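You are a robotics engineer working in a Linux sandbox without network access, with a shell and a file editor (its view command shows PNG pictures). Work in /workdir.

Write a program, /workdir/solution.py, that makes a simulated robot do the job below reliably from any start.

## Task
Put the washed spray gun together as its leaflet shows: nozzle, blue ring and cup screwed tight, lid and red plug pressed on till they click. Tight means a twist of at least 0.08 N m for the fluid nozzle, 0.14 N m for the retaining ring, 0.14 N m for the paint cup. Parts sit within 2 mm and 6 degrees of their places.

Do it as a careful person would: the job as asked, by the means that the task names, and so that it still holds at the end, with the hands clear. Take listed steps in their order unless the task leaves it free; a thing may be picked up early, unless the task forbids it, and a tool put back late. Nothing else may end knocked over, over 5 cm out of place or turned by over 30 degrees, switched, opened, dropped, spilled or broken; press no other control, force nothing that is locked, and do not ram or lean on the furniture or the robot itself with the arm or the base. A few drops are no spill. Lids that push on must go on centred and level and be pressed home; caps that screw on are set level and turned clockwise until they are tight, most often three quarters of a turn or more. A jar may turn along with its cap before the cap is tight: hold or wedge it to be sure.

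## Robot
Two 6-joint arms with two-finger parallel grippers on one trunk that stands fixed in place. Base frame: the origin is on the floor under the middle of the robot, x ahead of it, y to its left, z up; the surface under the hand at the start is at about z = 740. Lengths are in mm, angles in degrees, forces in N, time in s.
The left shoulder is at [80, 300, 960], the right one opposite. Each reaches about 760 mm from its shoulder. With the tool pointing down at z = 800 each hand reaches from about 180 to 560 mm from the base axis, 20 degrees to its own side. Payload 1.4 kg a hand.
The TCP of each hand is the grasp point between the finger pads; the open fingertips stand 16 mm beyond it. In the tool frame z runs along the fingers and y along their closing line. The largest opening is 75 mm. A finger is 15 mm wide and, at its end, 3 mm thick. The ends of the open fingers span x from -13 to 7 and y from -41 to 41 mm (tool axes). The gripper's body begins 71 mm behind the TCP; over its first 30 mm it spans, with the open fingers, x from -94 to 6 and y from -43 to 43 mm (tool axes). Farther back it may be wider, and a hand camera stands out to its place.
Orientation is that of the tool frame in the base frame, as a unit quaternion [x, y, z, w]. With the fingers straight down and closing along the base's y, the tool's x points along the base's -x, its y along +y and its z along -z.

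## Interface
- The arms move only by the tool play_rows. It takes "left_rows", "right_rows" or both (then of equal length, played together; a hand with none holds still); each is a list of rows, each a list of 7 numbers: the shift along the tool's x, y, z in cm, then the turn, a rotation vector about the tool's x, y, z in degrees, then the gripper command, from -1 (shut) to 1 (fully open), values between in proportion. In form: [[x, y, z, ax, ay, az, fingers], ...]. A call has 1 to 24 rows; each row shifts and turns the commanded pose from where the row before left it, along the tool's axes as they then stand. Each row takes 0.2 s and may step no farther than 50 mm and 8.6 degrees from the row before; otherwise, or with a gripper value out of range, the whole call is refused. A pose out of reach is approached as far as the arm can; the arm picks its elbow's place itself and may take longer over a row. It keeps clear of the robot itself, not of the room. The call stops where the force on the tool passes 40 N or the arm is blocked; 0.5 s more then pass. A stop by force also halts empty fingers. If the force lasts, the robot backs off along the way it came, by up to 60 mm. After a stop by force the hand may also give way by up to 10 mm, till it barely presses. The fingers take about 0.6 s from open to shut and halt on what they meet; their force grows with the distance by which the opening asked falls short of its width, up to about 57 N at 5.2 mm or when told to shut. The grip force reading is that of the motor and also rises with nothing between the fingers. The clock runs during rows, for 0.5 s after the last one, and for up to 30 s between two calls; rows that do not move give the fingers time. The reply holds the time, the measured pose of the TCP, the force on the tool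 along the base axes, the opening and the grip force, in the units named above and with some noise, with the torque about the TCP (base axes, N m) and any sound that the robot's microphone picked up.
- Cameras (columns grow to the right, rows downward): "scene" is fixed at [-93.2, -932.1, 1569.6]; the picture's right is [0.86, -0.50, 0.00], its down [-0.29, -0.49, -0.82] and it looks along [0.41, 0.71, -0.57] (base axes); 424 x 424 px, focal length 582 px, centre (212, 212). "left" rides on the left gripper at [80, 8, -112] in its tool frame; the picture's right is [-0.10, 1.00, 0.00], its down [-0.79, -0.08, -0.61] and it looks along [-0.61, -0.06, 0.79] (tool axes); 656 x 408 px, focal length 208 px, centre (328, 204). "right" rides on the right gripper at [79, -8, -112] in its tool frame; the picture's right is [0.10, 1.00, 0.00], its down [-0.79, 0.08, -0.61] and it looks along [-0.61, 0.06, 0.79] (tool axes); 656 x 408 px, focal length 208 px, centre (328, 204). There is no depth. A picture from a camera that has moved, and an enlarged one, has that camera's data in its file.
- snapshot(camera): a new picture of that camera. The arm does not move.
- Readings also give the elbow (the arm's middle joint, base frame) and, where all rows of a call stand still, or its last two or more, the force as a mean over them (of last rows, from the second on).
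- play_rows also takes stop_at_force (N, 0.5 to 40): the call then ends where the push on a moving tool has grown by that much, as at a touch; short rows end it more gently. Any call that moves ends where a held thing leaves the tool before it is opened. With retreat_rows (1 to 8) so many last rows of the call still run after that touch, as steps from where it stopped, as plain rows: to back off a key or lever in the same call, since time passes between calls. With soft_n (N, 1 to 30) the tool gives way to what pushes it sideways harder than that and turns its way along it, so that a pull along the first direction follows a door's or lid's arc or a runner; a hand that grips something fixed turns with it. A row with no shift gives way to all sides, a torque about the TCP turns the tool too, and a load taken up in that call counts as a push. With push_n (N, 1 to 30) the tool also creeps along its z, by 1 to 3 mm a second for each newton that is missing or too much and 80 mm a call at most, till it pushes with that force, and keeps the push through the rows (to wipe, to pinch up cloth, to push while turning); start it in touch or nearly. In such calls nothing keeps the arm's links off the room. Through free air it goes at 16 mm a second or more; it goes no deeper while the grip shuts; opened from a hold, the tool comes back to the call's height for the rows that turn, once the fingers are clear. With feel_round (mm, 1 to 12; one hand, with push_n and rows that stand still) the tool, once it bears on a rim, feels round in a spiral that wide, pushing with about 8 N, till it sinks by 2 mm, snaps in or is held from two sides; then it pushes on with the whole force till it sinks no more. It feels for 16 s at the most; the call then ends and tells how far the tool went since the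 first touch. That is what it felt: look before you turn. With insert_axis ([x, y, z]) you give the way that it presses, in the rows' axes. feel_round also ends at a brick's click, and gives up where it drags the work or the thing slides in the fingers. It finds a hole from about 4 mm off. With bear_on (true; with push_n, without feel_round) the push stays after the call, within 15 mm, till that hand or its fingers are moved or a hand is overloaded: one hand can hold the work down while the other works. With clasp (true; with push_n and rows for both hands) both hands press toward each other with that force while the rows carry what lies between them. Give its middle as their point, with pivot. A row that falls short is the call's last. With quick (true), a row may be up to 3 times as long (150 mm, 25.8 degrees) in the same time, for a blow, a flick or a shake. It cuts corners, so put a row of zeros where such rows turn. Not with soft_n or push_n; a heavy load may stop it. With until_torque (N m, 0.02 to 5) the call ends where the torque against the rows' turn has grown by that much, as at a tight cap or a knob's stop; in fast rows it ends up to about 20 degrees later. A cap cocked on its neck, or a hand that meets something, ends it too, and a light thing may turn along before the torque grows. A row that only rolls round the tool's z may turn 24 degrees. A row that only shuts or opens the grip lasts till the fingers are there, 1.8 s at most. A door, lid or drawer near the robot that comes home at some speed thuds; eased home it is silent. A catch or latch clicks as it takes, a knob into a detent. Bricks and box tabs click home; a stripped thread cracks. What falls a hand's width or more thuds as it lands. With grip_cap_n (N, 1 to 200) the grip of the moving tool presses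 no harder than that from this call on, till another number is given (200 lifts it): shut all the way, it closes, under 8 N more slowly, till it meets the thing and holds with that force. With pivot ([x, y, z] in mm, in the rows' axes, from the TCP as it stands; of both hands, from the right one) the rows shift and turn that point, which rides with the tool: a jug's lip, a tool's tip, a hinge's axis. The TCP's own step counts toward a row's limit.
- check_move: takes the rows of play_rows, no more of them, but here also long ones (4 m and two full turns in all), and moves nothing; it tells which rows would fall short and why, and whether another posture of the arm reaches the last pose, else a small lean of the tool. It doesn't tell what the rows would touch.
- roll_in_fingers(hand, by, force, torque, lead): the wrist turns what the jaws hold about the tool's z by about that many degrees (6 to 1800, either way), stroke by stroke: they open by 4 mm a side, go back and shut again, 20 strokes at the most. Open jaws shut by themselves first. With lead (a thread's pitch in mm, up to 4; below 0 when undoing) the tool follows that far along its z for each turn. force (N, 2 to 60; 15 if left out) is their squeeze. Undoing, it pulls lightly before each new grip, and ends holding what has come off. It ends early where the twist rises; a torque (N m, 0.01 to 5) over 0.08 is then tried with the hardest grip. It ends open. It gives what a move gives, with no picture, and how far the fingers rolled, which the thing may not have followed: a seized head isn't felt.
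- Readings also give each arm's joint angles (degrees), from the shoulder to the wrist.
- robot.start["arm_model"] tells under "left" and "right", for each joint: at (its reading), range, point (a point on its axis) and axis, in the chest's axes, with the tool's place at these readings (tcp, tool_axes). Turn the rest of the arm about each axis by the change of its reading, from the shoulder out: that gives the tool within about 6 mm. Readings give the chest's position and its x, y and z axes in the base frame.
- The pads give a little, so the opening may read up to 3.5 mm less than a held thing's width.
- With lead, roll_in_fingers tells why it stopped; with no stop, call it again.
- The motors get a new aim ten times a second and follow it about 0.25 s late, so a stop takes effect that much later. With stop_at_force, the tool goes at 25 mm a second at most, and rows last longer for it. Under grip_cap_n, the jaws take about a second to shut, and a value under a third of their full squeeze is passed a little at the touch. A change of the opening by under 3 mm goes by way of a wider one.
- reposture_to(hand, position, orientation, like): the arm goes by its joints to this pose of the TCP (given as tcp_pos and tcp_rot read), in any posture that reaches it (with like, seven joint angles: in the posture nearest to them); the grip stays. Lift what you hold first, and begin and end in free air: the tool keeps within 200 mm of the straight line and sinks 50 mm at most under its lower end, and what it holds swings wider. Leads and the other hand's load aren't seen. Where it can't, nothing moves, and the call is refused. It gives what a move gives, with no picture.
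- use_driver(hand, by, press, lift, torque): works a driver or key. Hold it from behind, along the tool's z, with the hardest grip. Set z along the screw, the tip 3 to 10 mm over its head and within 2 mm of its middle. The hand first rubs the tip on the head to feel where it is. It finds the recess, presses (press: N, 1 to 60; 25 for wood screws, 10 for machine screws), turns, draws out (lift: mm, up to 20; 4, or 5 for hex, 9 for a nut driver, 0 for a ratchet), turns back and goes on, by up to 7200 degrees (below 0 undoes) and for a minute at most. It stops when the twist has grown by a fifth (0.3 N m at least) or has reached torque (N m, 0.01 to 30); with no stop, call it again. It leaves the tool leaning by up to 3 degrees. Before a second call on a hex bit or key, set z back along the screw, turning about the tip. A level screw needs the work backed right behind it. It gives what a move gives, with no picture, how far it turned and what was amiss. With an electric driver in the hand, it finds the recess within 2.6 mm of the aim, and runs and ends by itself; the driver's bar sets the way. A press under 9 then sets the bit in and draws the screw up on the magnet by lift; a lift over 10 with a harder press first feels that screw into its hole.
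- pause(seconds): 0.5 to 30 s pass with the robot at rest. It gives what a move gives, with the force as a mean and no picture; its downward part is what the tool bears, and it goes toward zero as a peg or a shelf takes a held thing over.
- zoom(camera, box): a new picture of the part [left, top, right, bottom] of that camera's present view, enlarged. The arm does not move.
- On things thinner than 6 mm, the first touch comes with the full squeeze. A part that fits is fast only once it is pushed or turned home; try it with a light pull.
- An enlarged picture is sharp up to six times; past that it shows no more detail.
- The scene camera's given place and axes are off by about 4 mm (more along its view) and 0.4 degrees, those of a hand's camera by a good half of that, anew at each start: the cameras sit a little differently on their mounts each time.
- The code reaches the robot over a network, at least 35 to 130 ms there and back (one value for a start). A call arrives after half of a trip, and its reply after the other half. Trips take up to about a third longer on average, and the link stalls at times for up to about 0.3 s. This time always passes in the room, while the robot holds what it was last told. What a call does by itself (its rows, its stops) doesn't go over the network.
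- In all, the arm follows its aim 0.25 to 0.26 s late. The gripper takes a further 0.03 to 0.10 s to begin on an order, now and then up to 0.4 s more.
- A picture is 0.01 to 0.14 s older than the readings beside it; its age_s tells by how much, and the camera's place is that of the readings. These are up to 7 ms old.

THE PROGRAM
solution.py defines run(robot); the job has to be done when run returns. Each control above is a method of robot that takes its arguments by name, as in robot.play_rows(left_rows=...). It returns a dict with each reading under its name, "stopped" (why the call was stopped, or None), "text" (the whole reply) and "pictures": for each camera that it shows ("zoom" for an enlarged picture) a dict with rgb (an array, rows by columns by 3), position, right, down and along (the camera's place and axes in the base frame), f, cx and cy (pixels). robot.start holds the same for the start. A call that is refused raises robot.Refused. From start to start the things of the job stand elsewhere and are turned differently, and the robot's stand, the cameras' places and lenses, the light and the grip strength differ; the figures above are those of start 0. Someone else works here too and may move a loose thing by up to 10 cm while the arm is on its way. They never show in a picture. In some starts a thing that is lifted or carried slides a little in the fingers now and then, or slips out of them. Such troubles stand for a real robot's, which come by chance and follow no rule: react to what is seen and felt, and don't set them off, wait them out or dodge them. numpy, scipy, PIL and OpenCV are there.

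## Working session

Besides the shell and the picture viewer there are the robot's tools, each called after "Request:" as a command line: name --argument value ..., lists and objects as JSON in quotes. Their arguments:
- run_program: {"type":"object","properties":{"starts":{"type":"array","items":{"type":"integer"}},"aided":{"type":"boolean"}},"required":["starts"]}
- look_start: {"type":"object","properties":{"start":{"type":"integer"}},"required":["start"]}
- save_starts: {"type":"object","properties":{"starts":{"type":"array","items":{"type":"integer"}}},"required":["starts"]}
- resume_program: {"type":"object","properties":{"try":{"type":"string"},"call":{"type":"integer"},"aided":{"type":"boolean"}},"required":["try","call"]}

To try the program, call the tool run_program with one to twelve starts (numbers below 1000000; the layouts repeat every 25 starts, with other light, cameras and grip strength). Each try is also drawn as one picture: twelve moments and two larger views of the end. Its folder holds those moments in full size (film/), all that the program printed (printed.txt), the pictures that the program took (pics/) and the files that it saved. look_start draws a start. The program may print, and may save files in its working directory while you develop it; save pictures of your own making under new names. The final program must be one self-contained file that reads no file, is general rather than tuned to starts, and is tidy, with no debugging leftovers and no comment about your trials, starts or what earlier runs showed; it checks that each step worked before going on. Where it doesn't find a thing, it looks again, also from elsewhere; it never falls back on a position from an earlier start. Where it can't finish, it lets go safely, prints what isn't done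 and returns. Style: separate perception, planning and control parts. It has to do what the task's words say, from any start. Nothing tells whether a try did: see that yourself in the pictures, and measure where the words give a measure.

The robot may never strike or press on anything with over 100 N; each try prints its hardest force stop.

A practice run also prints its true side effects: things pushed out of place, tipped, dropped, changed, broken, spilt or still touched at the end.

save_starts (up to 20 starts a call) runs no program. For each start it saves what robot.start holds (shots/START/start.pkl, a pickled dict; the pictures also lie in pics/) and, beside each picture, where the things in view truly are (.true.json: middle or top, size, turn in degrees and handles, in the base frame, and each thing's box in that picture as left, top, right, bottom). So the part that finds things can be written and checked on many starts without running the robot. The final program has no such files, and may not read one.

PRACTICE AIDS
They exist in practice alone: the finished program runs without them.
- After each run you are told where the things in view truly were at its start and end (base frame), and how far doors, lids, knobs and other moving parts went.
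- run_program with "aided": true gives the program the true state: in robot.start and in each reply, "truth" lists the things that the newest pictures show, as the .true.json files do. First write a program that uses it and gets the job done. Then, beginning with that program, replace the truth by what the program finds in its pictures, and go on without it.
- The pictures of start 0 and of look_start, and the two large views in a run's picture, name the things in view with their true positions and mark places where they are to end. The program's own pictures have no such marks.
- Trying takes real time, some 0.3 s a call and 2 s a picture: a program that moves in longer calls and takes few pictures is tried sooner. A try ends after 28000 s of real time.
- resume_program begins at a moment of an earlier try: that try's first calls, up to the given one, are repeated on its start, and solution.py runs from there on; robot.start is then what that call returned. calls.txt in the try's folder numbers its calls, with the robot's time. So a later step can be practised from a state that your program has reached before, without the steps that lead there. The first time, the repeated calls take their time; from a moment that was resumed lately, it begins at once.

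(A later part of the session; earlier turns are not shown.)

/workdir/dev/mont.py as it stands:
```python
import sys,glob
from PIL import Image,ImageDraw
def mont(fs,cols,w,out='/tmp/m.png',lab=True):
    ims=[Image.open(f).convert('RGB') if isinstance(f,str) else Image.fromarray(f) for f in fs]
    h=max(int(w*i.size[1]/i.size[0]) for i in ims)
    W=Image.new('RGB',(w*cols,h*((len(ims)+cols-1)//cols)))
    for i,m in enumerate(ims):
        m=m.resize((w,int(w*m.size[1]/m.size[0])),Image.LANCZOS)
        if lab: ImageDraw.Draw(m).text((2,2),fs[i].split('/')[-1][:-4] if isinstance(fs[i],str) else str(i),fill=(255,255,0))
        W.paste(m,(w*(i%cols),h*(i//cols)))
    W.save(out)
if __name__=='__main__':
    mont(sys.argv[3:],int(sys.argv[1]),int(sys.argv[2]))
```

```bash
cd /workdir; cat src/o_fitter.py src/p_job.py; cat dev/off.py dev/summ.py dev/shots.py dev/xtip.py
```

```text
# =====================================================================================
# Control: fitting a part
# =====================================================================================

class Fitter:
    """One hand's work on one part, from the table to its seat on the gun."""
    GIVE = 0.17             # mm by which the hand is higher than it reads, for each newton that it bears down with
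    HARD_GRIP = 45.0
    THREAD_TURNS = 3.0

    def __init__(self, mover, scout, bench, part):
        self.mover, self.scout, self.bench, self.part = mover, scout, bench, part
        self.arm, self.grasp = None, None
        self.origin = None      # the tool's pose where it took the part from the table
        self.turned = 0.0       # how far the part has been screwed on

    @property
    def holds(self):
        return self.arm is not None and self.arm.load is not None

    @property
    def seat(self):
        return self.bench.over_place(self.part, self.part.seat)

    @property
    def hover(self):
        """A height at which the part is well clear of the gun."""
        return self.bench.stack(self.part.place, self.part.name).shape.top + 22

    # ---- taking

    def choose_grasp(self, body):
        """Chooses the hand, and its way of taking the part to the gun. Returns whether there is one."""
        bench, part = self.bench, PARTS[self.part.name]
        self.part = part = replace(part, pinch=max(part.pinch, bench.table + 1 - body.pose.p[2]))
        yaw = bearing(bench.gun.R[:, 0]) if part.lined_up else None
        for arm, gap in itertools.product(self.mover.nearest_first(body.pose.p), (FINGER_GAP, 3.5)):
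            self.arm, self.grasp = arm, Planner(arm, bench.obstacles(part.name)).grasp(part, body, self.seat, self.hover - part.seat, yaw, gap)
            if self.grasp:
                self.mover.rest(self.mover.other(arm))
                return True
        return False

    def taking(self, body):
        """The tool's pose that takes the part where it is this body."""
        heading = self.grasp.take + self.part.by_flats * wrap(body.yaw - self.grasp.take, 60)
        return grasp_pose(self.part, body.pose.p, heading, self.grasp.lean)

    def reach_down(self, goal, lift):
        """Brings the open fingers from free air round the part."""
        self.arm.go_line(goal.shifted(lift))
        self.arm.feel_way(goal.shifted(unit(lift) * 3))
        if np.linalg.norm(self.arm.settle(goal, across=0.8)) > 3:
            raise Trouble(f"the fingers do not get round the {self.part.name}")

    def spot(self, span):
        body = self.bench.loose[self.part.name]
        fit = self.scout.spot(self.arm.picture_of(body.middle, body.shape.reach + span + 4), self.part, body, span)
        if fit is None:
            raise Trouble(f"the {self.part.name} is not where it was")
        self.bench.loose[self.part.name] = fit.body
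        return fit.body

    def pick(self):
        arm, part, grasp = self.arm, self.part, self.grasp
        arm.set_opening(grasp.opening)
        self.mover.travel(arm, self.taking(self.bench.loose[part.name]).shifted(grasp.lift))
        self.reach_down(self.taking(self.spot(8)), grasp.lift)
        body = self.spot(2)
        arm.settle(self.taking(body), across=0.8)
        arm.take(part, body)
        del self.bench.loose[part.name]
        self.origin = arm.tool
        arm.feel_way(self.origin.shifted(UP * 16))
        arm.go_line(self.origin.shifted(grasp.lift + UP * 16), 60)

    def put_back(self):
        """Sets the held part down where it was taken from."""
        arm = self.arm
        arm.model.trim = np.zeros(3)
        self.mover.travel(arm, self.origin.shifted(UP * 40))
        arm.go_line(self.origin, 20, stop_at_force=10)
        arm.set_opening(self.part.width + 2 * FINGER_GAP)
        arm.lift(self.part.shape.top + 20)

    def take_off(self):
        """Takes the part from the gun again."""
        if self.turned:
            self.strokes(self.turned + 60)
        lean, low, high = self.reach_fitted()
        self.grasp = replace(self.grasp, lean=lean, put=(low + high) / 2, span=(low, high))
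        self.arm.take(self.part, self.bench.fitted[self.part.name])
        if self.arm.go_line(self.holding(self.hover), 15, stop_at_force=20):
            self.withdraw()
            raise Trouble(f"the {self.part.name} does not come off")
        del self.bench.fitted[self.part.name]
        self.turned = 0.0

    # ---- setting on

    def holding(self, height):
        """The tool's pose in which the held part stands upright at this height over its place."""
        tool, held = self.arm.tool, self.arm.held
        level = rotvec(Rotation.align_vectors([UP], [held.axis])[0].as_matrix())
        tool = tool.turned(level, held.pose.p)
        heading = self.grasp.put
        if self.part.lined_up:
            wanted = tool_heading(tool) + self.bench.out_of_line(held.turned(level))
            heading = np.clip(heading + wrap(wanted - heading, 180), *self.grasp.span)
        tool = tool.turned(UP * wrap(heading - tool_heading(tool)), held.pose.p)
        return tool.shifted(self.bench.over_place(self.part, height) - held.pose.p)

    @property
    def height(self):
        return self.bench.bearings(self.part, self.arm.held)[1] + self.GIVE * max(self.arm.force[2], 0)

    def bring(self):
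        self.mover.travel(self.arm, self.holding(self.hover))
        self.scout.post_watcher(self.arm, self.bench.over_place(self.part, self.hover - 22))
        self.scout.find_held(self.arm, self.part)
        self.arm.settle(self.holding(self.hover - 16), self.arm.load.pose.p, across=1.0, height=2.0)

    def line_up(self, height):
        """Holds the part over its place till the cameras agree that it is."""
        for _ in range(3):
            self.arm.settle(self.holding(height), self.arm.load.pose.p)
            self.scout.find_held(self.arm, self.part)
            aside, _, tilt = self.bench.bearings(self.part, self.arm.held)
            if aside < 1.3 and tilt < 2:
                return

    def lower(self):
        """Lowers the part step by step till it rests or jams. Returns the height that it gets to."""
        arm, part, aim = self.arm, self.part, self.height
        force = 13 if part.fit == "press" else 8
        lowest = part.rest - 2.5 * (part.pinch > 0)
        while aim > lowest and (arm.force[2] < force or self.height < aim + 2):
            start, aim = self.holding(aim), max(aim - 2.5, lowest)
            if arm.go_line(self.holding(aim), 10, start=start, free=False, stop_at_force=force + 7) and self.height > aim + 2:
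                break
        return self.height

    def set_on(self):
        """Gets the held part down to where it rests on the gun."""
        height = self.part.entry + 3
        for _ in range(6):
            self.line_up(height)
            reached = self.lower()
            if reached < self.part.rest + 2:
                self.ease_off()
                self.scout.find_held(self.arm, self.part)
                _, reached, tilt = self.bench.bearings(self.part, self.arm.held)
                if reached < self.part.rest + 2.2 and tilt < 5:
                    return
            height = min(reached + 4, self.part.entry + 4)
            self.arm.go_line(self.holding(height), 20)
        raise Trouble(f"the {self.part.name} does not go on")

    def ease_off(self):
        """Stops bearing down."""
        for _ in range(3):
            if self.arm.force[2] > 4:
                self.arm.follow([self.arm.tool.shifted(UP * self.GIVE * self.arm.force[2])], free=False)

    def press_home(self):
        arm, aim = self.arm, self.height
        arm.squeeze(self.HARD_GRIP)
        while not arm.heard and arm.force[2] < 28 and aim > self.part.seat - 25:
            aim -= 2
            arm.follow([self.holding(aim)], free=False, rest=2)
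        self.ease_off()

    def withdraw(self):
        """Opens the fingers and lifts them off the gun."""
        arm = self.arm
        arm.set_opening(self.part.width + 2 * FINGER_GAP)
        stack = self.bench.stack(self.part.place)
        arm.lift(stack.pose.p[2] + stack.shape.top + 20 - arm.tool.out(FINGER_CORNER)[2])

    def note_fitted(self, height, yaw):
        """Notes the part as standing upright on the gun."""
        place = self.bench.over_place(self.part, np.clip(height, self.part.seat, self.part.rest))
        self.bench.fitted[self.part.name] = Body(self.part.shape, upright(place, yaw))

    def let_go(self, height):
        """Leaves the held part on the gun, where it should now stand at this height."""
        self.note_fitted(height, self.arm.held.yaw)
        self.withdraw()

    def put_on(self):
        """Gets the held part onto the gun, and lets go of it."""
        part = self.part
        self.bring()
        self.arm.heard.clear()
        self.set_on()
        if part.fit == "press":
            self.press_home()
        if part.fit == "screw":
            self.start_thread()
        self.let_go(part.rest if part.fit == "screw" else part.seat)

    # ---- turning

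    def start_thread(self):
        """The first stroke, in the grip that brought the part."""
        self.mover.rest(self.mover.other(self.arm))
        start = self.holding(self.part.rest - 1.5)
        self.turned = tool_heading(start) - self.grasp.span[0]
        self.arm.go_round(start, self.arm.held.pose.p, -self.turned, free=False, until_torque=self.part.torque)
        self.ease_off()

    def reach_fitted(self):
        """Brings the open fingers of the hand that can best turn the fitted part round it.

        Returns the lean of that hand, and the lowest and highest heading that it can have.
        """
        bench, part = self.bench, self.part
        lift = UP * (bench.stack(part.place).shape.top + 20 - part.seat - part.pinch)
        for arm in self.mover.nearest_first(self.seat):
            turning = Planner(arm, bench.obstacles(part.name)).best_turning(part, self.seat, lift[2])
            if turning:
                break
        else:
            raise Trouble(f"there is no room to turn the {part.name}")
        self.arm, (lean, low, high) = arm, turning
        self.mover.rest(self.mover.other(arm))
        arm.set_opening(part.width + 2 * FINGER_GAP)
        self.mover.travel(arm, grasp_pose(part, self.seat, (low + high) / 2, lean).shifted(lift))
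        bench.fitted[part.name] = body = self.look()
        if bench.bearings(part, body)[1] < part.rest + 2:
            self.note_fitted(bench.bearings(part, body)[1], body.yaw)
        self.mover.rest(self.mover.other(arm))
        pose = grasp_pose(part, bench.fitted[part.name].pose.p, (low + high) / 2, lean)
        self.reach_down(pose, lift + self.seat - bench.fitted[part.name].pose.p)
        return turning

    def strokes(self, angle):
        """Turns the part where it stands on the gun by this angle (clockwise if negative), stroke by stroke.

        Ends early where a screwed part resists in two strokes running, and returns whether it did.
        """
        lean, low, high = self.reach_fitted()
        arm, part = self.arm, self.part
        way, end, resisted = np.sign(angle), (low + high) / 2, 0
        while angle * way > 0.5 and resisted < 2:
            body = self.bench.fitted[part.name]
            stroke = min(angle * way, high - low)
            start = (low + high) / 2 - way * stroke / 2
            start += part.by_flats * way * ((way * (body.yaw - start) + 5) % 60 - 5)
            pose = grasp_pose(part, body.pose.p, start, lean)
            arm.go_round(grasp_pose(part, body.pose.p, end, lean), body.pose.p, start - end, step=8)
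            arm.settle(pose, across=1.0, height=1.2)
            turned, stopped = self.stroke(pose, body, np.clip(start + way * stroke, low, high) - start, gently=resisted > 0)
            resisted = (resisted + 1 if abs(turned) < 30 else 1) if stopped else 0
            angle, end = angle - (turned if part.fit == "screw" else angle), start + turned
        self.withdraw()
        self.mover.travel(arm, arm.tool.turned(UP * ((low + high) / 2 - tool_heading(arm.tool)), self.seat))
        return resisted == 2

    def stroke(self, pose, body, angle, gently):
        """Grips the part in this pose, turns it and lets go. Returns how far the hand turned, and whether the part resisted."""
        arm, part = self.arm, self.part
        screwed, height = part.fit == "screw", self.bench.bearings(part, body)[1]
        lead = screwed * (part.rest - part.seat) / self.THREAD_TURNS / 360
        arm.grip_part(part, self.HARD_GRIP if screwed else part.squeeze)
        before = tool_heading(arm.tool)
        stopped = arm.go_round(pose, body.pose.p, angle, -lead * angle, step=3 if gently else 6, free=False,
                               until_torque=(part.torque or 0.3) * (2 if angle > 0 else 1))
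        turned = wrap(tool_heading(arm.tool) - before)
        self.turned = max(self.turned - screwed * turned, 0.0)
        arm.set_opening(part.width + 2 * FINGER_GAP)
        self.note_fitted(height + lead * turned, tool_heading(arm.tool) if part.by_flats else body.yaw + turned)
        return turned, bool(stopped)

    # ---- checking

    def look(self, good=lambda body: True):
        """The part as it stands on the gun; seen from another side too, if it seems amiss."""
        seen = None
        for apart in (60, 40):
            seen = self.scout.find_fitted(self.arm, self.part, apart) or seen
            if seen and good(seen):
                break
        if seen is None:
            del self.bench.fitted[self.part.name]
            raise Trouble(f"the {self.part.name} is not on the gun")
        return seen

    def sits(self, body):
        aside, height, tilt = self.bench.bearings(self.part, body)
        return aside < 2.6 and abs(height - self.part.seat) < 1.7 and tilt < 4.5

    def is_seated(self):
        part, body = self.part, self.look(self.sits)
        self.bench.fitted[part.name] = body
        if self.sits(body):
            loosely = part.fit == "set" and self.bench.bearings(part, body)[0] > 0.8
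            self.bench.fitted[part.name] = Body(part.shape, upright([*(body.pose.p if loosely else self.seat)[:2], self.seat[2]], body.yaw))
        return self.sits(body)


# =====================================================================================
# The job
# =====================================================================================

class Job:
    ATTEMPTS = 6

    def __init__(self, robot):
        self.bench = Bench(table=740.0)
        self.mover = Mover(robot, self.bench)
        self.scout = Scout(self.mover, self.bench)
        self.done = []

    def fitter(self, name):
        return Fitter(self.mover, self.scout, self.bench, PARTS[name])

    def carry_out(self):
        for name in PARTS:
            if name not in self.done:
                if not self.keep_trying(self.fitter(name)):
                    break
                self.done.append(name)
        self.clear_hands()

    def keep_trying(self, fitter):
        """Returns whether the part could be fitted; if not, the hand is empty."""
        for attempt in range(self.ATTEMPTS):
            try:
                if attempt:
                    self.recover(fitter)
                self.mount(fitter, attempt)
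                return True
            except Trouble as trouble:
                print(f"{fitter.part.name}: {trouble}")
        if fitter.holds:
            fitter.put_back()
        return False

    def mount(self, fitter, attempt):
        """Takes the part from wherever it is to its seat."""
        name = fitter.part.name
        if not fitter.holds and name not in self.bench.fitted:
            self.fetch(fitter, attempt)
        if fitter.holds:
            fitter.put_on()
        if name == "ring":
            self.line_up_cap(fitter.arm)
        tight = fitter.part.fit != "screw" or fitter.strokes(-5 * 360)
        if not (tight and fitter.is_seated()):
            fitter.take_off()
            raise Trouble("it did not get to its seat")
        if name in ("air cap", "ring"):
            self.line_up_cap(fitter.arm)

    def fetch(self, fitter, attempt):
        bench, name = self.bench, fitter.part.name
        if name not in bench.loose or not self.scout.all_in_place(bench.loose[name].pose.p):
            self.scout.survey(attempt)
        if name not in bench.loose:
            raise Trouble("it is not to be seen")
        if not fitter.choose_grasp(bench.loose[name]):
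            raise Trouble("no hand can take it")
        fitter.pick()

    def line_up_cap(self, arm):
        fitter = self.fitter("air cap")
        fitter.arm, fitter.part = arm, replace(fitter.part, pinch=14)
        for _ in range(4):
            if not fitter.is_seated():
                raise Trouble("the air cap is not seated")
            angle = self.bench.out_of_line(self.bench.fitted["air cap"])
            if abs(angle) < 2.5:
                return
            fitter.strokes(angle)
        raise Trouble("the air cap does not stay in line")

    def clear_hands(self):
        for arm in self.mover.arms:
            if self.mover.planner(arm).clearance(arm.q) < 10:
                arm.set_opening(arm.opening + 10)
                arm.lift(40)
        for arm in self.mover.arms:
            self.mover.rest(arm)

    def recover(self, fitter):
        """After some trouble: gets the hands into free air, and forgets what may no longer be so."""
        if fitter.holds:
            if fitter.height < fitter.hover - 10:
                fitter.arm.lift(25, 20)
            self.mover.rest(self.mover.other(fitter.arm))
            return
        self.clear_hands()
        self.bench.loose.pop(fitter.part.name, None)


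def run(robot):
    Job(robot).carry_out()
import sys;sys.path.insert(0,'/workdir/dev')
from lib import *
import lib,gzip
_src=open('/workdir/dev/rec.py').read()
exec(_src[_src.index('def SHAPES'):_src.index('def mark(')].replace('globals()[o[1]]','vars(lib)[o[1]]'))
def markjob(run,n=None):
    fs=sorted(glob.glob(rundir(run)+'/mark_*.pkl'),key=lambda f:int(f.split('_')[-1][:-4]))
    d=pickle.load(gzip.open(fs[1] if n is None else rundir(run)+f'/mark_{n}.pkl','rb'))
    class R: start=d['start']
    J=Job(R);vars(J.bench).update(unplain(d['bench']));J.scout.anchors=d['anchors'];J.done=d['job']['done']
    for a,v in zip(J.mover.arms,d['arms']):
        v=unplain(v);a.model.params=v.pop('params');a.model.stand=v.pop('stand');a.model.trim=v.pop('trim');vars(a).update(v)
    return J
def getviews(run,keep):
    D,V=loadrun(run,False);out=[]
    for v,d in zip(V,D['views']):
        if keep(v):
            v.rgb=np.array(Image.open(v.file).convert('RGB'));v.foreign=d['foreign'] and (Pose(*d['foreign'][:2]),d['foreign'][2]);out.append(v)
    return out
import sys,glob,re
for r in sorted(glob.glob(f'/workdir/runs/{int(sys.argv[1]):03d}_*'),key=lambda r:int(re.findall(r'\d+',r)[-1])):
    try: L=open(r+'/log.txt').read().split('\n')
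    except Exception: print(r,'no log');continue
    print('==',r.split('/')[-1],[l for l in L if ' END ' in l][-1:][0][:18] if any(' END ' in l for l in L) else 'no end')
    for l in L:
        if re.search(r'TROUBLE|EVENT|Error|>> (?!stopped in row \d+ \(\w+ hand\): the torque|heard: snap)',l): print('   ',re.sub(' +',' ',l)[:150])
import sys,glob;sys.path.insert(0,'/workdir/dev')
from mont import mont
n=sys.argv[1].split('_');run=glob.glob(f'/workdir/runs/{int(n[0]):03d}_'+(f'start{n[1]}' if len(n)>1 else '*'))[0]
want=[]
for x in sys.argv[2].split(','):
    a=x.split('-');want+=range(int(a[0]),int(a[-1])+1)
fs=[f for c in want for f in glob.glob(run+f'/shot{c:04d}.jpg')];a=[int(x) for x in sys.argv[3:]]+[None]*2
mont(fs,a[0] or 4,a[1] or 400,lab=False);print(len(fs))
RESUME=None
def tip(J,name,heading,angle=75,height=35,shift=(0,0)):
    F=J.fitter(name);b=J.bench
    if not F.choose_grasp(b.loose[name]): log('no grasp',name);return
    F.pick();a=F.arm;held=a.held;P=J.mover.planner(a)
    for ang,dh,up in itertools.product((angle,60),(0,30,-30,60,-60,90,-90,180),(0,20,40)):
        pose=a.tool.turned(np.cross(UP,level_way(heading+dh))*ang,held.middle)
        pose=pose.shifted(np.array([*shift,b.table+held.shape.reach+height+up-held.middle[2]]))
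        q=P.angles(pose)
        if q is not None and P.clearance(q)>5 and P.path(q): break
    else: log('no tip',name);F.put_back();return
    J.mover.travel(a,q);a.set_opening(F.part.width+20);a.play([],rest=8);a.lift(40);a.picture();log('TIPPED',name,heading+dh,ang,tr(name))
    J.mover.rest(a)
def camtest(J):
    a=J.mover.arms[0];b=J.bench;a.set_opening(10)
    for lean in (72,):
        ax=tool_axes(-20,lean);pose=Pose(np.array([0,0,0.]),ax);lens=pose.out([80,8,-112])
        pose=pose.shifted(np.array([380,270,b.table+50])-lens)
        J.mover.travel(a,pose)
        for h in range(34,2,-3):
            a.go_line(pose.shifted(UP*(h-50)),20,rest=2,free=False)
            log('cam',h,'lens %.1f tcp %.1f'%(a.tool.out([80,8,-112])[2]-b.table,a.tool.p[2]-b.table),a.force,a.torque)
            if a.force[2]>8 or a.tool.p[2]-b.table<16: break
        a.go_line(pose.shifted(UP*20))
    J.mover.rest(a)
def carry(J):
    J.scout.survey(0);s=int(abs(J.bench.loose['lid'].pose.p[0]))
    camtest(J)
    rng=np.random.default_rng(s)
    for name,shift in (('nozzle',(0,0)),('air cap',(0,0)),('ring',(0,0)),('plug',(-10,60)),('filter',(-75,0)),('cup',(-90,-50))):
        try: tip(J,name,rng.uniform(0,360),shift=shift,height=8+22*(name in('plug','filter','cup')))
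        except Trouble as e: log('!! tip',name,e);J.clear_hands()
    mark(J,'tipped')
    V=J.scout.sweep(np.zeros(3));T={t['name']:t for t in []}
    off=np.array([475,-60,921])-J.bench.places['head'].pose.p
    for a in J.mover.arms:
        J.mover.travel(a,Pose(np.array([480,SIDE[a.hand]*200,1000.]),tool_axes(0,15)));a.picture();T.update({t['name']:t for t in a.robot.truth});J.mover.rest(a)
    for name in PARTS:
        t=T.get(TN[name]);log(name,t)
        if t and t['tilt']>10:
            body=Body(PARTS[name].shape,upright(np.array(t['centre'])-off-PARTS[name].shape.middle))
            for e in (False,True):
                v=J.scout.view_of(body,14,e);log('VIEW',name,v and v.call)
Job.carry_out=carry
```

```bash
cd /workdir; ls runs | tail -30; ls start0/pics pics | head -30; cat dev/lib.py dev/cases.py dev/bench.py dev/feas.py
```

```text
029_start3
030_start3
031_start3
032_start3
033_start0
033_start1
033_start3
034_start10
034_start11
034_start2
034_start25
034_start26
034_start28
034_start4
034_start5
034_start6
034_start7
034_start8
034_start9
035_start1
035_start10
035_start2
035_start28
035_start4
035_start6
035_start7
035_start8
036_start2
036_start6
036_start7
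pics:

start0/pics:
000_left.json
000_left.png
000_right.json
000_right.png
000_scene.json
000_scene.png
import glob,pickle,json,os,sys,time
_ns=globals()
for _f in sorted(glob.glob('/workdir/src/*.py')): exec(compile(open(_f).read(),_f,'exec'),_ns)
from PIL import Image
np.set_printoptions(precision=2,suppress=True,linewidth=200)
sys.path.insert(0,'/workdir/dev')
from mont import mont
def lastrun(): return sorted(glob.glob('/workdir/runs/*'))[-1]
def rundir(n):
    n=str(n).split('_');return glob.glob(f'/workdir/runs/{int(n[0]):03d}_'+(f'start{n[1]}' if len(n)>1 else '*'))[0]
def truth(s):
    T={}
    for c in ('scene','left','right'):
        d=json.load(open(f'/workdir/shots/{s}/pics/000_{c}.true.json'))
        for t in (d if isinstance(d,list) else d['things']): T[t['name']]=t
    return T
def loadrun(n,imgs=True):
    run=rundir(n);D=pickle.load(open(run+'/log.pkl','rb'));fs=[f for f in sorted(glob.glob(run+'/pics/*.png'),key=lambda f:int(os.path.basename(f).split('_')[0])) if not os.path.basename(f).startswith('000_')]
    fs=fs[len(fs)-len(D['views']):];V=[]
    for d,f in zip(D['views'],fs):
        v=View(np.array(Image.open(f).convert('RGB')) if imgs else None,d['f'],d['centre'],d['hand'],d['q'],d['slack'],d['opening'],Pose(*d['tool']),Pose(*d['camera']));v.file=f;v.call=d['call'];V.append(v)
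    return D,V
def draw(v,bodies,others=(),col=(255,0,255),up=1,crop=None):
    im=cv2.resize(v.rgb,None,fx=up,fy=up,interpolation=cv2.INTER_CUBIC)
    for b in bodies:
        _,px,_=seen_outline(v,b,.7,[o for o in list(others)+list(bodies) if o is not b])
        for p in (px+.5)*up-.5: cv2.circle(im,tuple(np.round(p*16).astype(int).tolist()),16,col,-1,cv2.LINE_AA,4)
    if crop:
        c,d=v.project(bodies[0].middle);r=crop*v.f/d*up;c=c*up
        im=cv2.warpAffine(im,np.array([[1,0,r-c[0]],[0,1,r-c[1]]]),(int(2*r),int(2*r)))
    return im
NAMES={'gasket':'head gasket','baffle':'air baffle','nozzle':'fluid nozzle','air cap':'air cap','ring':'retaining ring','filter':'stick filter','cup':'paint cup','strainer':'paint strainer','lid':'cup lid','plug':'vent plug'}
def survey(s,level=True):
    D,V=loadrun(f'24_{s}');C=pickle.load(open(f'/workdir/cache/cal{s}.pkl','rb'))
    for v,c in zip(V,C['views']): v.tool,v.camera=Pose(*c[:2]),Pose(*c[2:])
    if level:
        T=pickle.load(open(f'/workdir/cache/tab{s}.pkl','rb'));st=C['stand']=Pose(*T['stand']);C['table']=T['table'];C['X']=st.out(C['X']);C['P']={}
        for h in HANDS: C['P'][h]=p=Palette.__new__(Palette);vars(p).update(T['P'][h])
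        for v in V: v.tool,v.camera=st@v.tool,st@v.camera
    return V,C
def truepos(s):
    T=truth(s);return {n:np.array([*T[m]['centre'][:2],T[m]['foot_top_z'][0]]) for n,m in NAMES.items() if m in T}
import sys;sys.path.insert(0,'/workdir/dev')
from lib import *
import lib
def SHAPES(): return {**{n:p.shape for n,p in PARTS.items()},'head':HEAD,'inlet':INLET}
def unplain(o):
    if isinstance(o,tuple) and o and isinstance(o[0],str):
        if o[0]=='S': return SHAPES()[o[1]] if o[1] else Shape(o[2],rims=())
        if o[0]=='O': c=getattr(lib,o[1]);x=c.__new__(c);vars(x).update(unplain(o[2]));return x
    if isinstance(o,dict): return {k:unplain(v) for k,v in o.items()}
    if isinstance(o,list): return [unplain(v) for v in o]
    return o
def getview(run,D,call,_c={}):
    if run not in _c:
        fs=[f for f in sorted(glob.glob(run+'/pics/*.png'),key=lambda f:int(os.path.basename(f).split('_')[0])) if not os.path.basename(f).startswith('000_')]
        _c[run]=dict(zip([d['call'] for d in D['views']],zip(D['views'],fs[len(fs)-len(D['views']):])))
    d,f=_c[run][call]
    v=View(np.array(Image.open(f).convert('RGB')),d['f'],d['centre'],d['hand'],d['q'],d['slack'],d['opening'],Pose(*d['tool']),Pose(*d['camera']));v.call=call
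    if d['foreign']: v.foreign=(Pose(*d['foreign'][:2]),d['foreign'][2])
    return v
def cases(runs,name=None):
    for r in runs:
        run=rundir(r);D=pickle.load(open(run+'/log.pkl','rb'))
        for c in D['cases']:
            n=c['out'][2]['shape'][1]
            if name in(None,n):
                c=unplain(c);c['name']=n;c['run']=r;c['views']=[getview(run,D,k) for k in c['calls']];yield c
import sys;sys.path.insert(0,'/workdir/dev')
from cases import *
rng=np.random.default_rng(0);R={}
for c in cases(sys.argv[1].split(','),sys.argv[3] if len(sys.argv)>3 else None):
    n=c['name'];part=PARTS[n];t=c['truth'].split()
    if not t: continue
    true=np.array([float(x) for x in t[1:4]])-({'head':[475,-60,921],'inlet':[475,-145,868.5]}[part.place])+c['others'][-1].pose.p
    held=c['spans'][0]>5;b=c['trials'][0];v=c['views'][0];trials=c['trials'];k=float(sys.argv[2])
    if held and k:
        b=b.turned(v.tool.R[:,1]*rng.uniform(-15,15)*k);b=Body(b.shape,b.pose.shifted(v.tool.R@(k*rng.uniform(-1,1,3)*[5,1,5])))
        trials=variants(b,(-6,6),(-24,-16,-8,8,16,24),v.tool.R[:,1])
    f=relate(c['views'],trials,c['spans'],c['others']);e=np.r_[f.body.middle[:2],f.body.pose.p[2]]-true
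    te=abs(angle_between(f.body.axis,UP)-float(t[5][1:]))
    R.setdefault(n,[]).append([*e,te,f.support])
    if np.hypot(*e[:2])>1.6 or abs(e[2])>1.6 or te>3: print('  BAD',c['run'],c['calls'],n,held,e,round(te,1),round(f.support,2))
for n,r in R.items(): r=np.array(r);print(n,len(r),'mean',r.mean(0),'sd',r.std(0),'min s %.2f'%r[:,4].min())
import sys;sys.path.insert(0,'/workdir/dev')
from lib import *
AL=pickle.load(open('/workdir/cache/align.pkl','rb'))
def job(s,wrist=None):
    T=truepos(s);TT=truth(s);al=Pose(*AL[s]).inverse()
    class R: start=pickle.load(open(rundir(f'24_{s}')+'/mark_surveyed.pkl','rb'))['start']
    J=Job(R);b=J.bench;C=pickle.load(open(f'/workdir/cache/cal{s}.pkl','rb'))
    for a in J.mover.arms:
        a.model.params[3:6]=C['params'][a.hand][3:6];a.model.params[1]=-.8
        if wrist is not None: a.model.params[3]=wrist
    b.places={'head':Body(HEAD,upright([475,-60,921])),'inlet':Body(INLET,upright([475,-145,868.5]))}
    for n in PARTS: b.loose[n]=Body(PARTS[n].shape,upright(T[n],TT[NAMES[n]]['yaw']+30*(n=='nozzle')))
    obs=[Obstacle(al@Pose(p,r),h) for p,r,h in pickle.load(open(f'/workdir/cache/obs{s}.pkl','rb'))]
    for o in obs:
        for n,h in (('gasket',8),('filter',22),('plug',12),('cup',22)):
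            if Room([o]).distance(b.loose[n].pose.p[None])[0]<0: o.half=np.r_[o.half[:2],h/2];o.pose.p[2]=b.table+h/2
    b.clutter=obs;return J
if __name__=='__main__':
  w=None if sys.argv[1]=='-' else float(sys.argv[1])
  for s in map(int,sys.argv[2:]):
    J=job(s,w);b=J.bench;J.mover.rest=lambda a:None;line='';t=time.time()
    for n,part in PARTS.items():
        F=J.fitter(n);ok=F.choose_grasp(b.loose[n]);g=F.grasp
        line+=' %s '%n[:4]+('%s%d/%d/%d[%d]'%(F.arm.hand[0],g.take,g.lean,g.put,np.ptp(g.span)) if g else 'NONE%s'%b.loose[n].pose.p[:2])
        del b.loose[n];b.fitted[n]=Body(part.shape,upright(F.seat))
        if part.fit=='screw' and s==0: line+=str(np.round(Planner(J.mover.arms[1],b.obstacles(n)).best_turning(part,F.seat,45)))
    print(s,line,round(time.time()-t),flush=True)
```

View /workdir/start0/pics/000_scene.png

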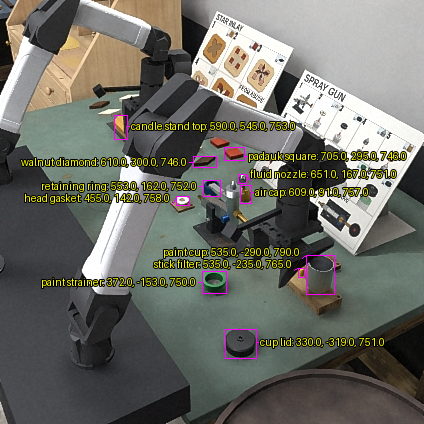

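```bash
cd /workdir; awk '/MOUNT cup/,/MOUNT strainer/' runs/035_start10/log.txt | grep -v anchor | cut -c1-190 | head -90
```

```text
 526 MOUNT cup 0
 526  all_in_place [ 532.62 -289.66  741.48]
 527   spot_part: plug right guess [ 617.55 -224.79  740.62] -> [ 0.03  0.37 -0.09] y0 s0.80 n221 c0.92 TRUE 620 -225 746 y-90 t0
 527   spot_part: plug right guess [ 617.55 -224.79  734.62] -> [3.03 0.31 3.45] y0 s0.76 n237 c0.92 TRUE 620 -225 746 y-90 t0
 529   aim_camera: right True heading 9 dist 240
 530   spot_part: strainer right guess [ 403.61 -242.56  734.62] -> [ 0.34 -0.37 -0.98] y-0 s0.84 n472 c0.88 TRUE 406 -243 740 y-80 t0
 531   aim_camera: right True heading 1 dist 239
 532   spot_part: cup right guess [ 532.62 -289.66  742.62] -> [ 0.27  0.66 -1.67] y0 s0.67 n465 c0.68 TRUE 535 -290 748 y-90 t0
 532   spot_part: cup right guess [ 532.62 -289.66  734.62] -> NONE (Fit(cup[ 536.85 -289.4   736.36] y0.0 t0.0 s0.39 n512) c0.68) TRUE 535 -290 748 y-90 t0
 533   aim_camera: right True heading -4 dist 241
 534   spot_part: lid right guess [ 440.15 -324.53  734.62] -> [ 0.16  0.84 -1.16] y0 s0.85 n537 c0.92 TRUE 442 -325 740 y-79 t0
 534  choose_grasp: True right Grasp(take 1 lean 30 open 62.0 lift [ 0.  0. 65.] put 21 span [-49.38  90.62])
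 534  pick
 537   spot_part: cup right guess [ 532.89 -289.    740.95] -> [-0.11 -0.49  0.1 ] y0 s0.67 n475 c0.68 TRUE 535 -290 748 y-90 t0
 541   spot_part: cup right guess [ 532.78 -289.49  741.05] -> [ 0.26 -0.05  0.18] y0 s0.69 n479 c0.68 TRUE 535 -290 748 y-90 t0
 547   take: op49.6 F[-2.8  1.5 -0.3]
 549  pick: None [  59.29 -144.91  -40.95] tilt [0.36 0.  ] F[-0.2 -0.2 -3.4] T0.01 op49.6 TRUE 535 -289 828 y-90 t0
 549  bring
 551   aim_camera: left True heading -37 dist 330
 553   relate: cup [-0.52  0.99 40.31] tilt [ 0.8 -0. ] moved [1.8  0.78 1.81] s0.67 n591 TRUE 475 -144 908 y-71 t0
 555  bring: None [-0.85  0.1  23.57] tilt [ 0.08 -0.02] F[-2.7 -0.7 -2.2] T0.0 op49.6 TRUE 473 -146 891 y-71 t0
 555  set_on
 555   line_up 3
 562    relate: cup [-0.91 -0.96  2.21] tilt [-0.37 -0.14] moved [0.   0.02 0.19] s0.67 n673 TRUE 474 -146 870 y-71 t1
 568    relate: cup [-0.44 -0.76  2.5 ] tilt [ 0.07 -0.17] moved [ 0.02 -0.01  0.06] s0.65 n675 TRUE 474 -146 871 y-71 t0
 568   line_up: None [-0.44 -0.76  2.5 ] tilt [ 0.07 -0.17] F[-3.5 -1.6 -1.6] T-0.03 op49.6 TRUE 474 -146 871 y-71 t0
 572   lower: 0.36 [ 4.31  1.64 -1.27] tilt [-0.95 -0.38] F[-0.8  0.6  9.6] T0.01 op49.6 TRUE 477 -145 867 y-71 t4
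 573   line_up 4
 583    settle: miss [-2.61 -1.   -0.86] F[6.  3.3 1. ]
 585    relate: cup [-2.25 -1.03  6.79] tilt [4.38 1.61] moved [-5.82 -2.25  0.78] s0.59 n632 TRUE 475 -145 871 y-71 t4
 588    relate: cup [-1.82 -0.63  2.7 ] tilt [0.32 0.04] moved [ 1.17  0.72 -0.24] s0.63 n609 TRUE 473 -146 870 y-71 t0
 600    relate: cup [-1.72 -0.89  3.34] tilt [-0.05 -0.04] moved [-0.07 -0.17  0.05] s0.70 n609 TRUE 473 -146 871 y-71 t0
 600   line_up: None [-1.72 -0.89  3.34] tilt [-0.05 -0.04] F[3.6 0.5 0.7] T0.01 op49.6 TRUE 473 -146 871 y-71 t0
 604   lower: 0.33 [ 1.54  0.34 -1.27] tilt [-0.75 -0.07] F[-1.6  0.1  9.4] T0.0 op49.6 TRUE 474 -145 867 y-71 t1
 605   line_up 4
 609    relate: cup [-2.38 -0.91  5.05] tilt [2.27 0.64] moved [-2.53 -0.91  0.29] s0.69 n593 TRUE 474 -146 872 y-71 t2
 621    relate: cup [-1.96 -0.17  2.82] tilt [0.23 0.13] moved [ 0.14  0.02 -0.  ] s0.68 n593 TRUE 472 -145 871 y-71 t0
 632    relate: cup [-0.66 -0.75  3.85] tilt [0.14 0.11] moved [-0.08 -0.04 -0.  ] s0.69 n591 TRUE 473 -146 872 y-71 t0
 632   line_up: None [-0.66 -0.75  3.85] tilt [0.14 0.11] F[0.6 0.7 1.2] T0.02 op49.6 TRUE 473 -146 872 y-71 t0
 636   lower: 0.54 [ 3.73  1.33 -0.99] tilt [-1.04 -0.3 ] F[-3.5 -0.2  9. ] T-0.03 op49.6 TRUE 475 -144 867 y-71 t3
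 637   line_up 4
 647    settle: miss [-2.23 -1.17 -1.58] F[ 4.6  1.1 -0.4]
 649    relate: cup [-1.95 -0.53  5.63] tilt [3.   1.63] moved [-3.7  -1.27  0.07] s0.59 n580 TRUE 475 -145 872 y-71 t4
 659    relate: cup [-1.94 -0.64  2.94] tilt [ 0.74 -0.2 ] moved [-0.5  -0.18  0.29] s0.63 n583 TRUE 473 -146 871 y-71 t1
 671    relate: cup [-2.13 -0.65  2.46] tilt [0.14 0.28] moved [-0.06 -0.01  0.  ] s0.69 n582 TRUE 472 -146 870 y-71 t0
 671   line_up: None [-2.13 -0.65  2.46] tilt [0.14 0.28] F[-0.8  1.1  1.3] T-0.04 op49.3 TRUE 472 -146 870 y-71 t0
 674   lower: 0.57 [ 2.31  0.39 -0.85] tilt [-0.7  -0.23] F[-2.8 -0.8  8.4] T0.01 op49.3 TRUE 475 -145 867 y-72 t2
 675   line_up 4
 687    relate: cup [-1.98 -0.69  3.89] tilt [2.36 0.98] moved [-2.41 -0.86  0.13] s0.65 n446 TRUE 474 -146 871 y-71 t2
 695    relate: cup [-1.81 -0.4   2.24] tilt [0.19 0.17] moved [ 0.06  0.07 -0.04] s0.66 n450 TRUE 472 -146 870 y-72 t0
 707    relate: cup [-1.55 -0.69  2.91] tilt [ 0.34 -0.  ] moved [ 0.03 -0.11  0.  ] s0.64 n449 TRUE 473 -146 871 y-71 t0
 707   line_up: None [-1.55 -0.69  2.91] tilt [ 0.34 -0.  ] F[-4.  -1.4 -2.3] T0.0 op49.3 TRUE 473 -146 871 y-71 t0
 713   lower: -6.85 [ 2.42  0.96 -8.02] tilt [-0.73 -0.3 ] F[0.8 0.5 6.9] T0.0 op49.3 TRUE 475 -145 860 y-71 t0
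 714   line_up -2.85
 726    relate: cup [ 0.11  0.3  -3.63] tilt [-0.11  0.17] moved [ 0.39  0.06 -0.5 ] s0.62 n457 TRUE 474 -145 864 y-72 t1
 726   line_up: None [ 0.11  0.3  -3.63] tilt [-0.11  0.17] F[ 5.   0.8 -2.2] T-0.04 op49.3 TRUE 474 -145 864 y-72 t1
 730   lower: -7.54 [ 2.46  0.8  -8.16] tilt [-0.78 -0.45] F[-5.1 -2.2  3.7] T-0.04 op49.3 TRUE 475 -145 860 y-70 t0
 732   relate: cup [ 0.81  0.45 -8.43] tilt [0.41 0.25] moved [-1.09 -0.74 -0.42] s0.65 n448 TRUE 475 -145 860 y-70 t0
 732  set_on: None [ 0.81  0.45 -8.43] tilt [0.41 0.25] F[-5.1 -2.2  3.7] T-0.04 op49.3 TRUE 475 -145 860 y-70 t0
 732  start_thread
 735  start_thread: None [ 3.2  -3.45 -7.15] tilt [-1.27  1.36] F[ 0.  -0.1  1.8] T0.05 op49.3 TRUE 475 -145 859 y-140 t0
 737  let_go: None  F[ 2.   2.1 -1.2] T-0.01 op62.4 TRUE 475 -145 860 y-136 t0
 737  strokes -1800
 737   best_turning: [30 -49.38 90.62]
 740   aim_camera: left True heading -37 dist 330
 742   relate: cup [-0.27  0.05 -8.57] tilt [ 0.39 -0.09] moved [-0.27  0.05  0.43] s0.64 n1047 TRUE 475 -145 860 y-136 t0
 752   stroke: asked -140 turned -141 False end F[-4.4, -6.9, 0.3] T0.0 op47.7 TRUE 475 -145 859 y84 t0
 757   stroke: asked -140 turned -140 False end F[-2.9, -4.6, -0.1] T0.05 op48.6 TRUE 475 -145 859 y-57 t0
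 762   stroke: asked -140 turned -141 False end F[-6.0, -4.1, -0.6] T0.04 op49.0 TRUE 475 -145 858 y163 t0
 767   stroke: asked -140 turned -141 False end F[-4.7, -5.3, 0.1] T0.01 op48.0 TRUE 475 -145 858 y22 t0
 772   stroke: asked -140 turned -140 False end F[-2.5, -4.1, -0.1] T0.03 op48.3 TRUE 475 -145 857 y-118 t0
 777   stroke: asked -140 turned -140 False end F[-4.5, -2.9, 0.2] T0.06 op49.0 TRUE 475 -145 857 y102 t0
 782   stroke: asked -140 turned -141 False end F[-5.7, -5.2, -0.1] T0.04 op48.0 TRUE 475 -145 856 y-38 t0
 785      >> stopped in row 8 (right hand): the torque grew by the amount asked
 786   stroke: asked -140 turned -34 True end F[-5.1, -1.6, -2.6] T-0.14 op48.6 TRUE 475 -145 856 y-70 t0
 792      >> stopped in row 4 (right hand): the torque grew by the amount asked
 793   stroke: asked -140 turned -1 True end F[-4.5, -1.1, -0.3] T-0.12 op48.3 TRUE 475 -145 856 y-71 t0
 796  strokes: True  F[-1.9 -0.8 -3. ] T0.01 op62.4 TRUE 475 -145 856 y-71 t0
 796  is_seated
 797   aim_camera: left True heading -37 dist 329
 799   relate: cup [ -0.24  -0.02 -11.91] tilt [ 0.21 -0.04] moved [-0.24 -0.02  0.11] s0.58 n1044 TRUE 475 -145 856 y-71 t0
 799  is_seated: True  F[-1.9 -0.8 -3. ] T0.01 op62.4 TRUE 475 -145 856 y-71 t0
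 799 == mark strainer call 799 t None cpu 104
 799 MOUNT strainer 0
```

```bash
cd /workdir; for r in runs/035_* runs/034_*; do echo $r $(grep -c "lower:" $r/log.txt) $(awk '/MOUNT/{n=$3} /lower:/{c[n]++} END{for(k in c) if(c[k]>1) printf "%s:%d ",k,c[k]}' $r/log.txt); done; tail -3 runs/035_start1/log.txt; grep "== mark" runs/035_start1/log.txt
```

```text
runs/035_start1 12 cup:3
runs/035_start10 15 cup:6
runs/035_start2 11 cup:2
runs/035_start28 4
runs/035_start4 6
runs/035_start6 24 cup:15
runs/035_start7 11 nozzle:2
runs/035_start8 15 lid:3 gasket:2 cup:3
runs/034_start10 0
runs/034_start11 4 gasket:2 baffle:2
runs/034_start2 0
runs/034_start25 0
runs/034_start26 0
runs/034_start28 0
runs/034_start4 0
runs/034_start5 12 lid:2 ring:2
runs/034_start6 0
runs/034_start7 0
runs/034_start8 0
runs/034_start9 12 gasket:2 baffle:2
 914   relate: plug [-0.34 -0.09 82.38] tilt [-0.04  0.08] moved [-0.34 -0.09 -0.02] s0.70 n441 TRUE 475 -145 951 y-80 t0
 914  is_seated: True  F[-2.6 -0.5 -1.6] T-0.01 op26.2 TRUE 475 -145 951 y-80 t0
 916 END cpu 121 ['gasket', 'baffle', 'nozzle', 'air cap', 'ring', 'filter', 'cup', 'strainer', 'lid', 'plug']
   0 == mark gasket call 0 t [] cpu 0
 139 == mark baffle call 139 t None cpu 36
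 184 == mark nozzle call 184 t None cpu 42
 304 == mark air cap call 304 t None cpu 51
 347 == mark ring call 347 t None cpu 58
 462 == mark filter call 462 t None cpu 70
 507 == mark cup call 507 t None cpu 75
 714 == mark strainer call 714 t None cpu 89
 722 == mark strainer call 722 t 1126.9 cpu 92
 821 == mark lid call 821 t None cpu 104
 864 == mark plug call 864 t None cpu 112
```

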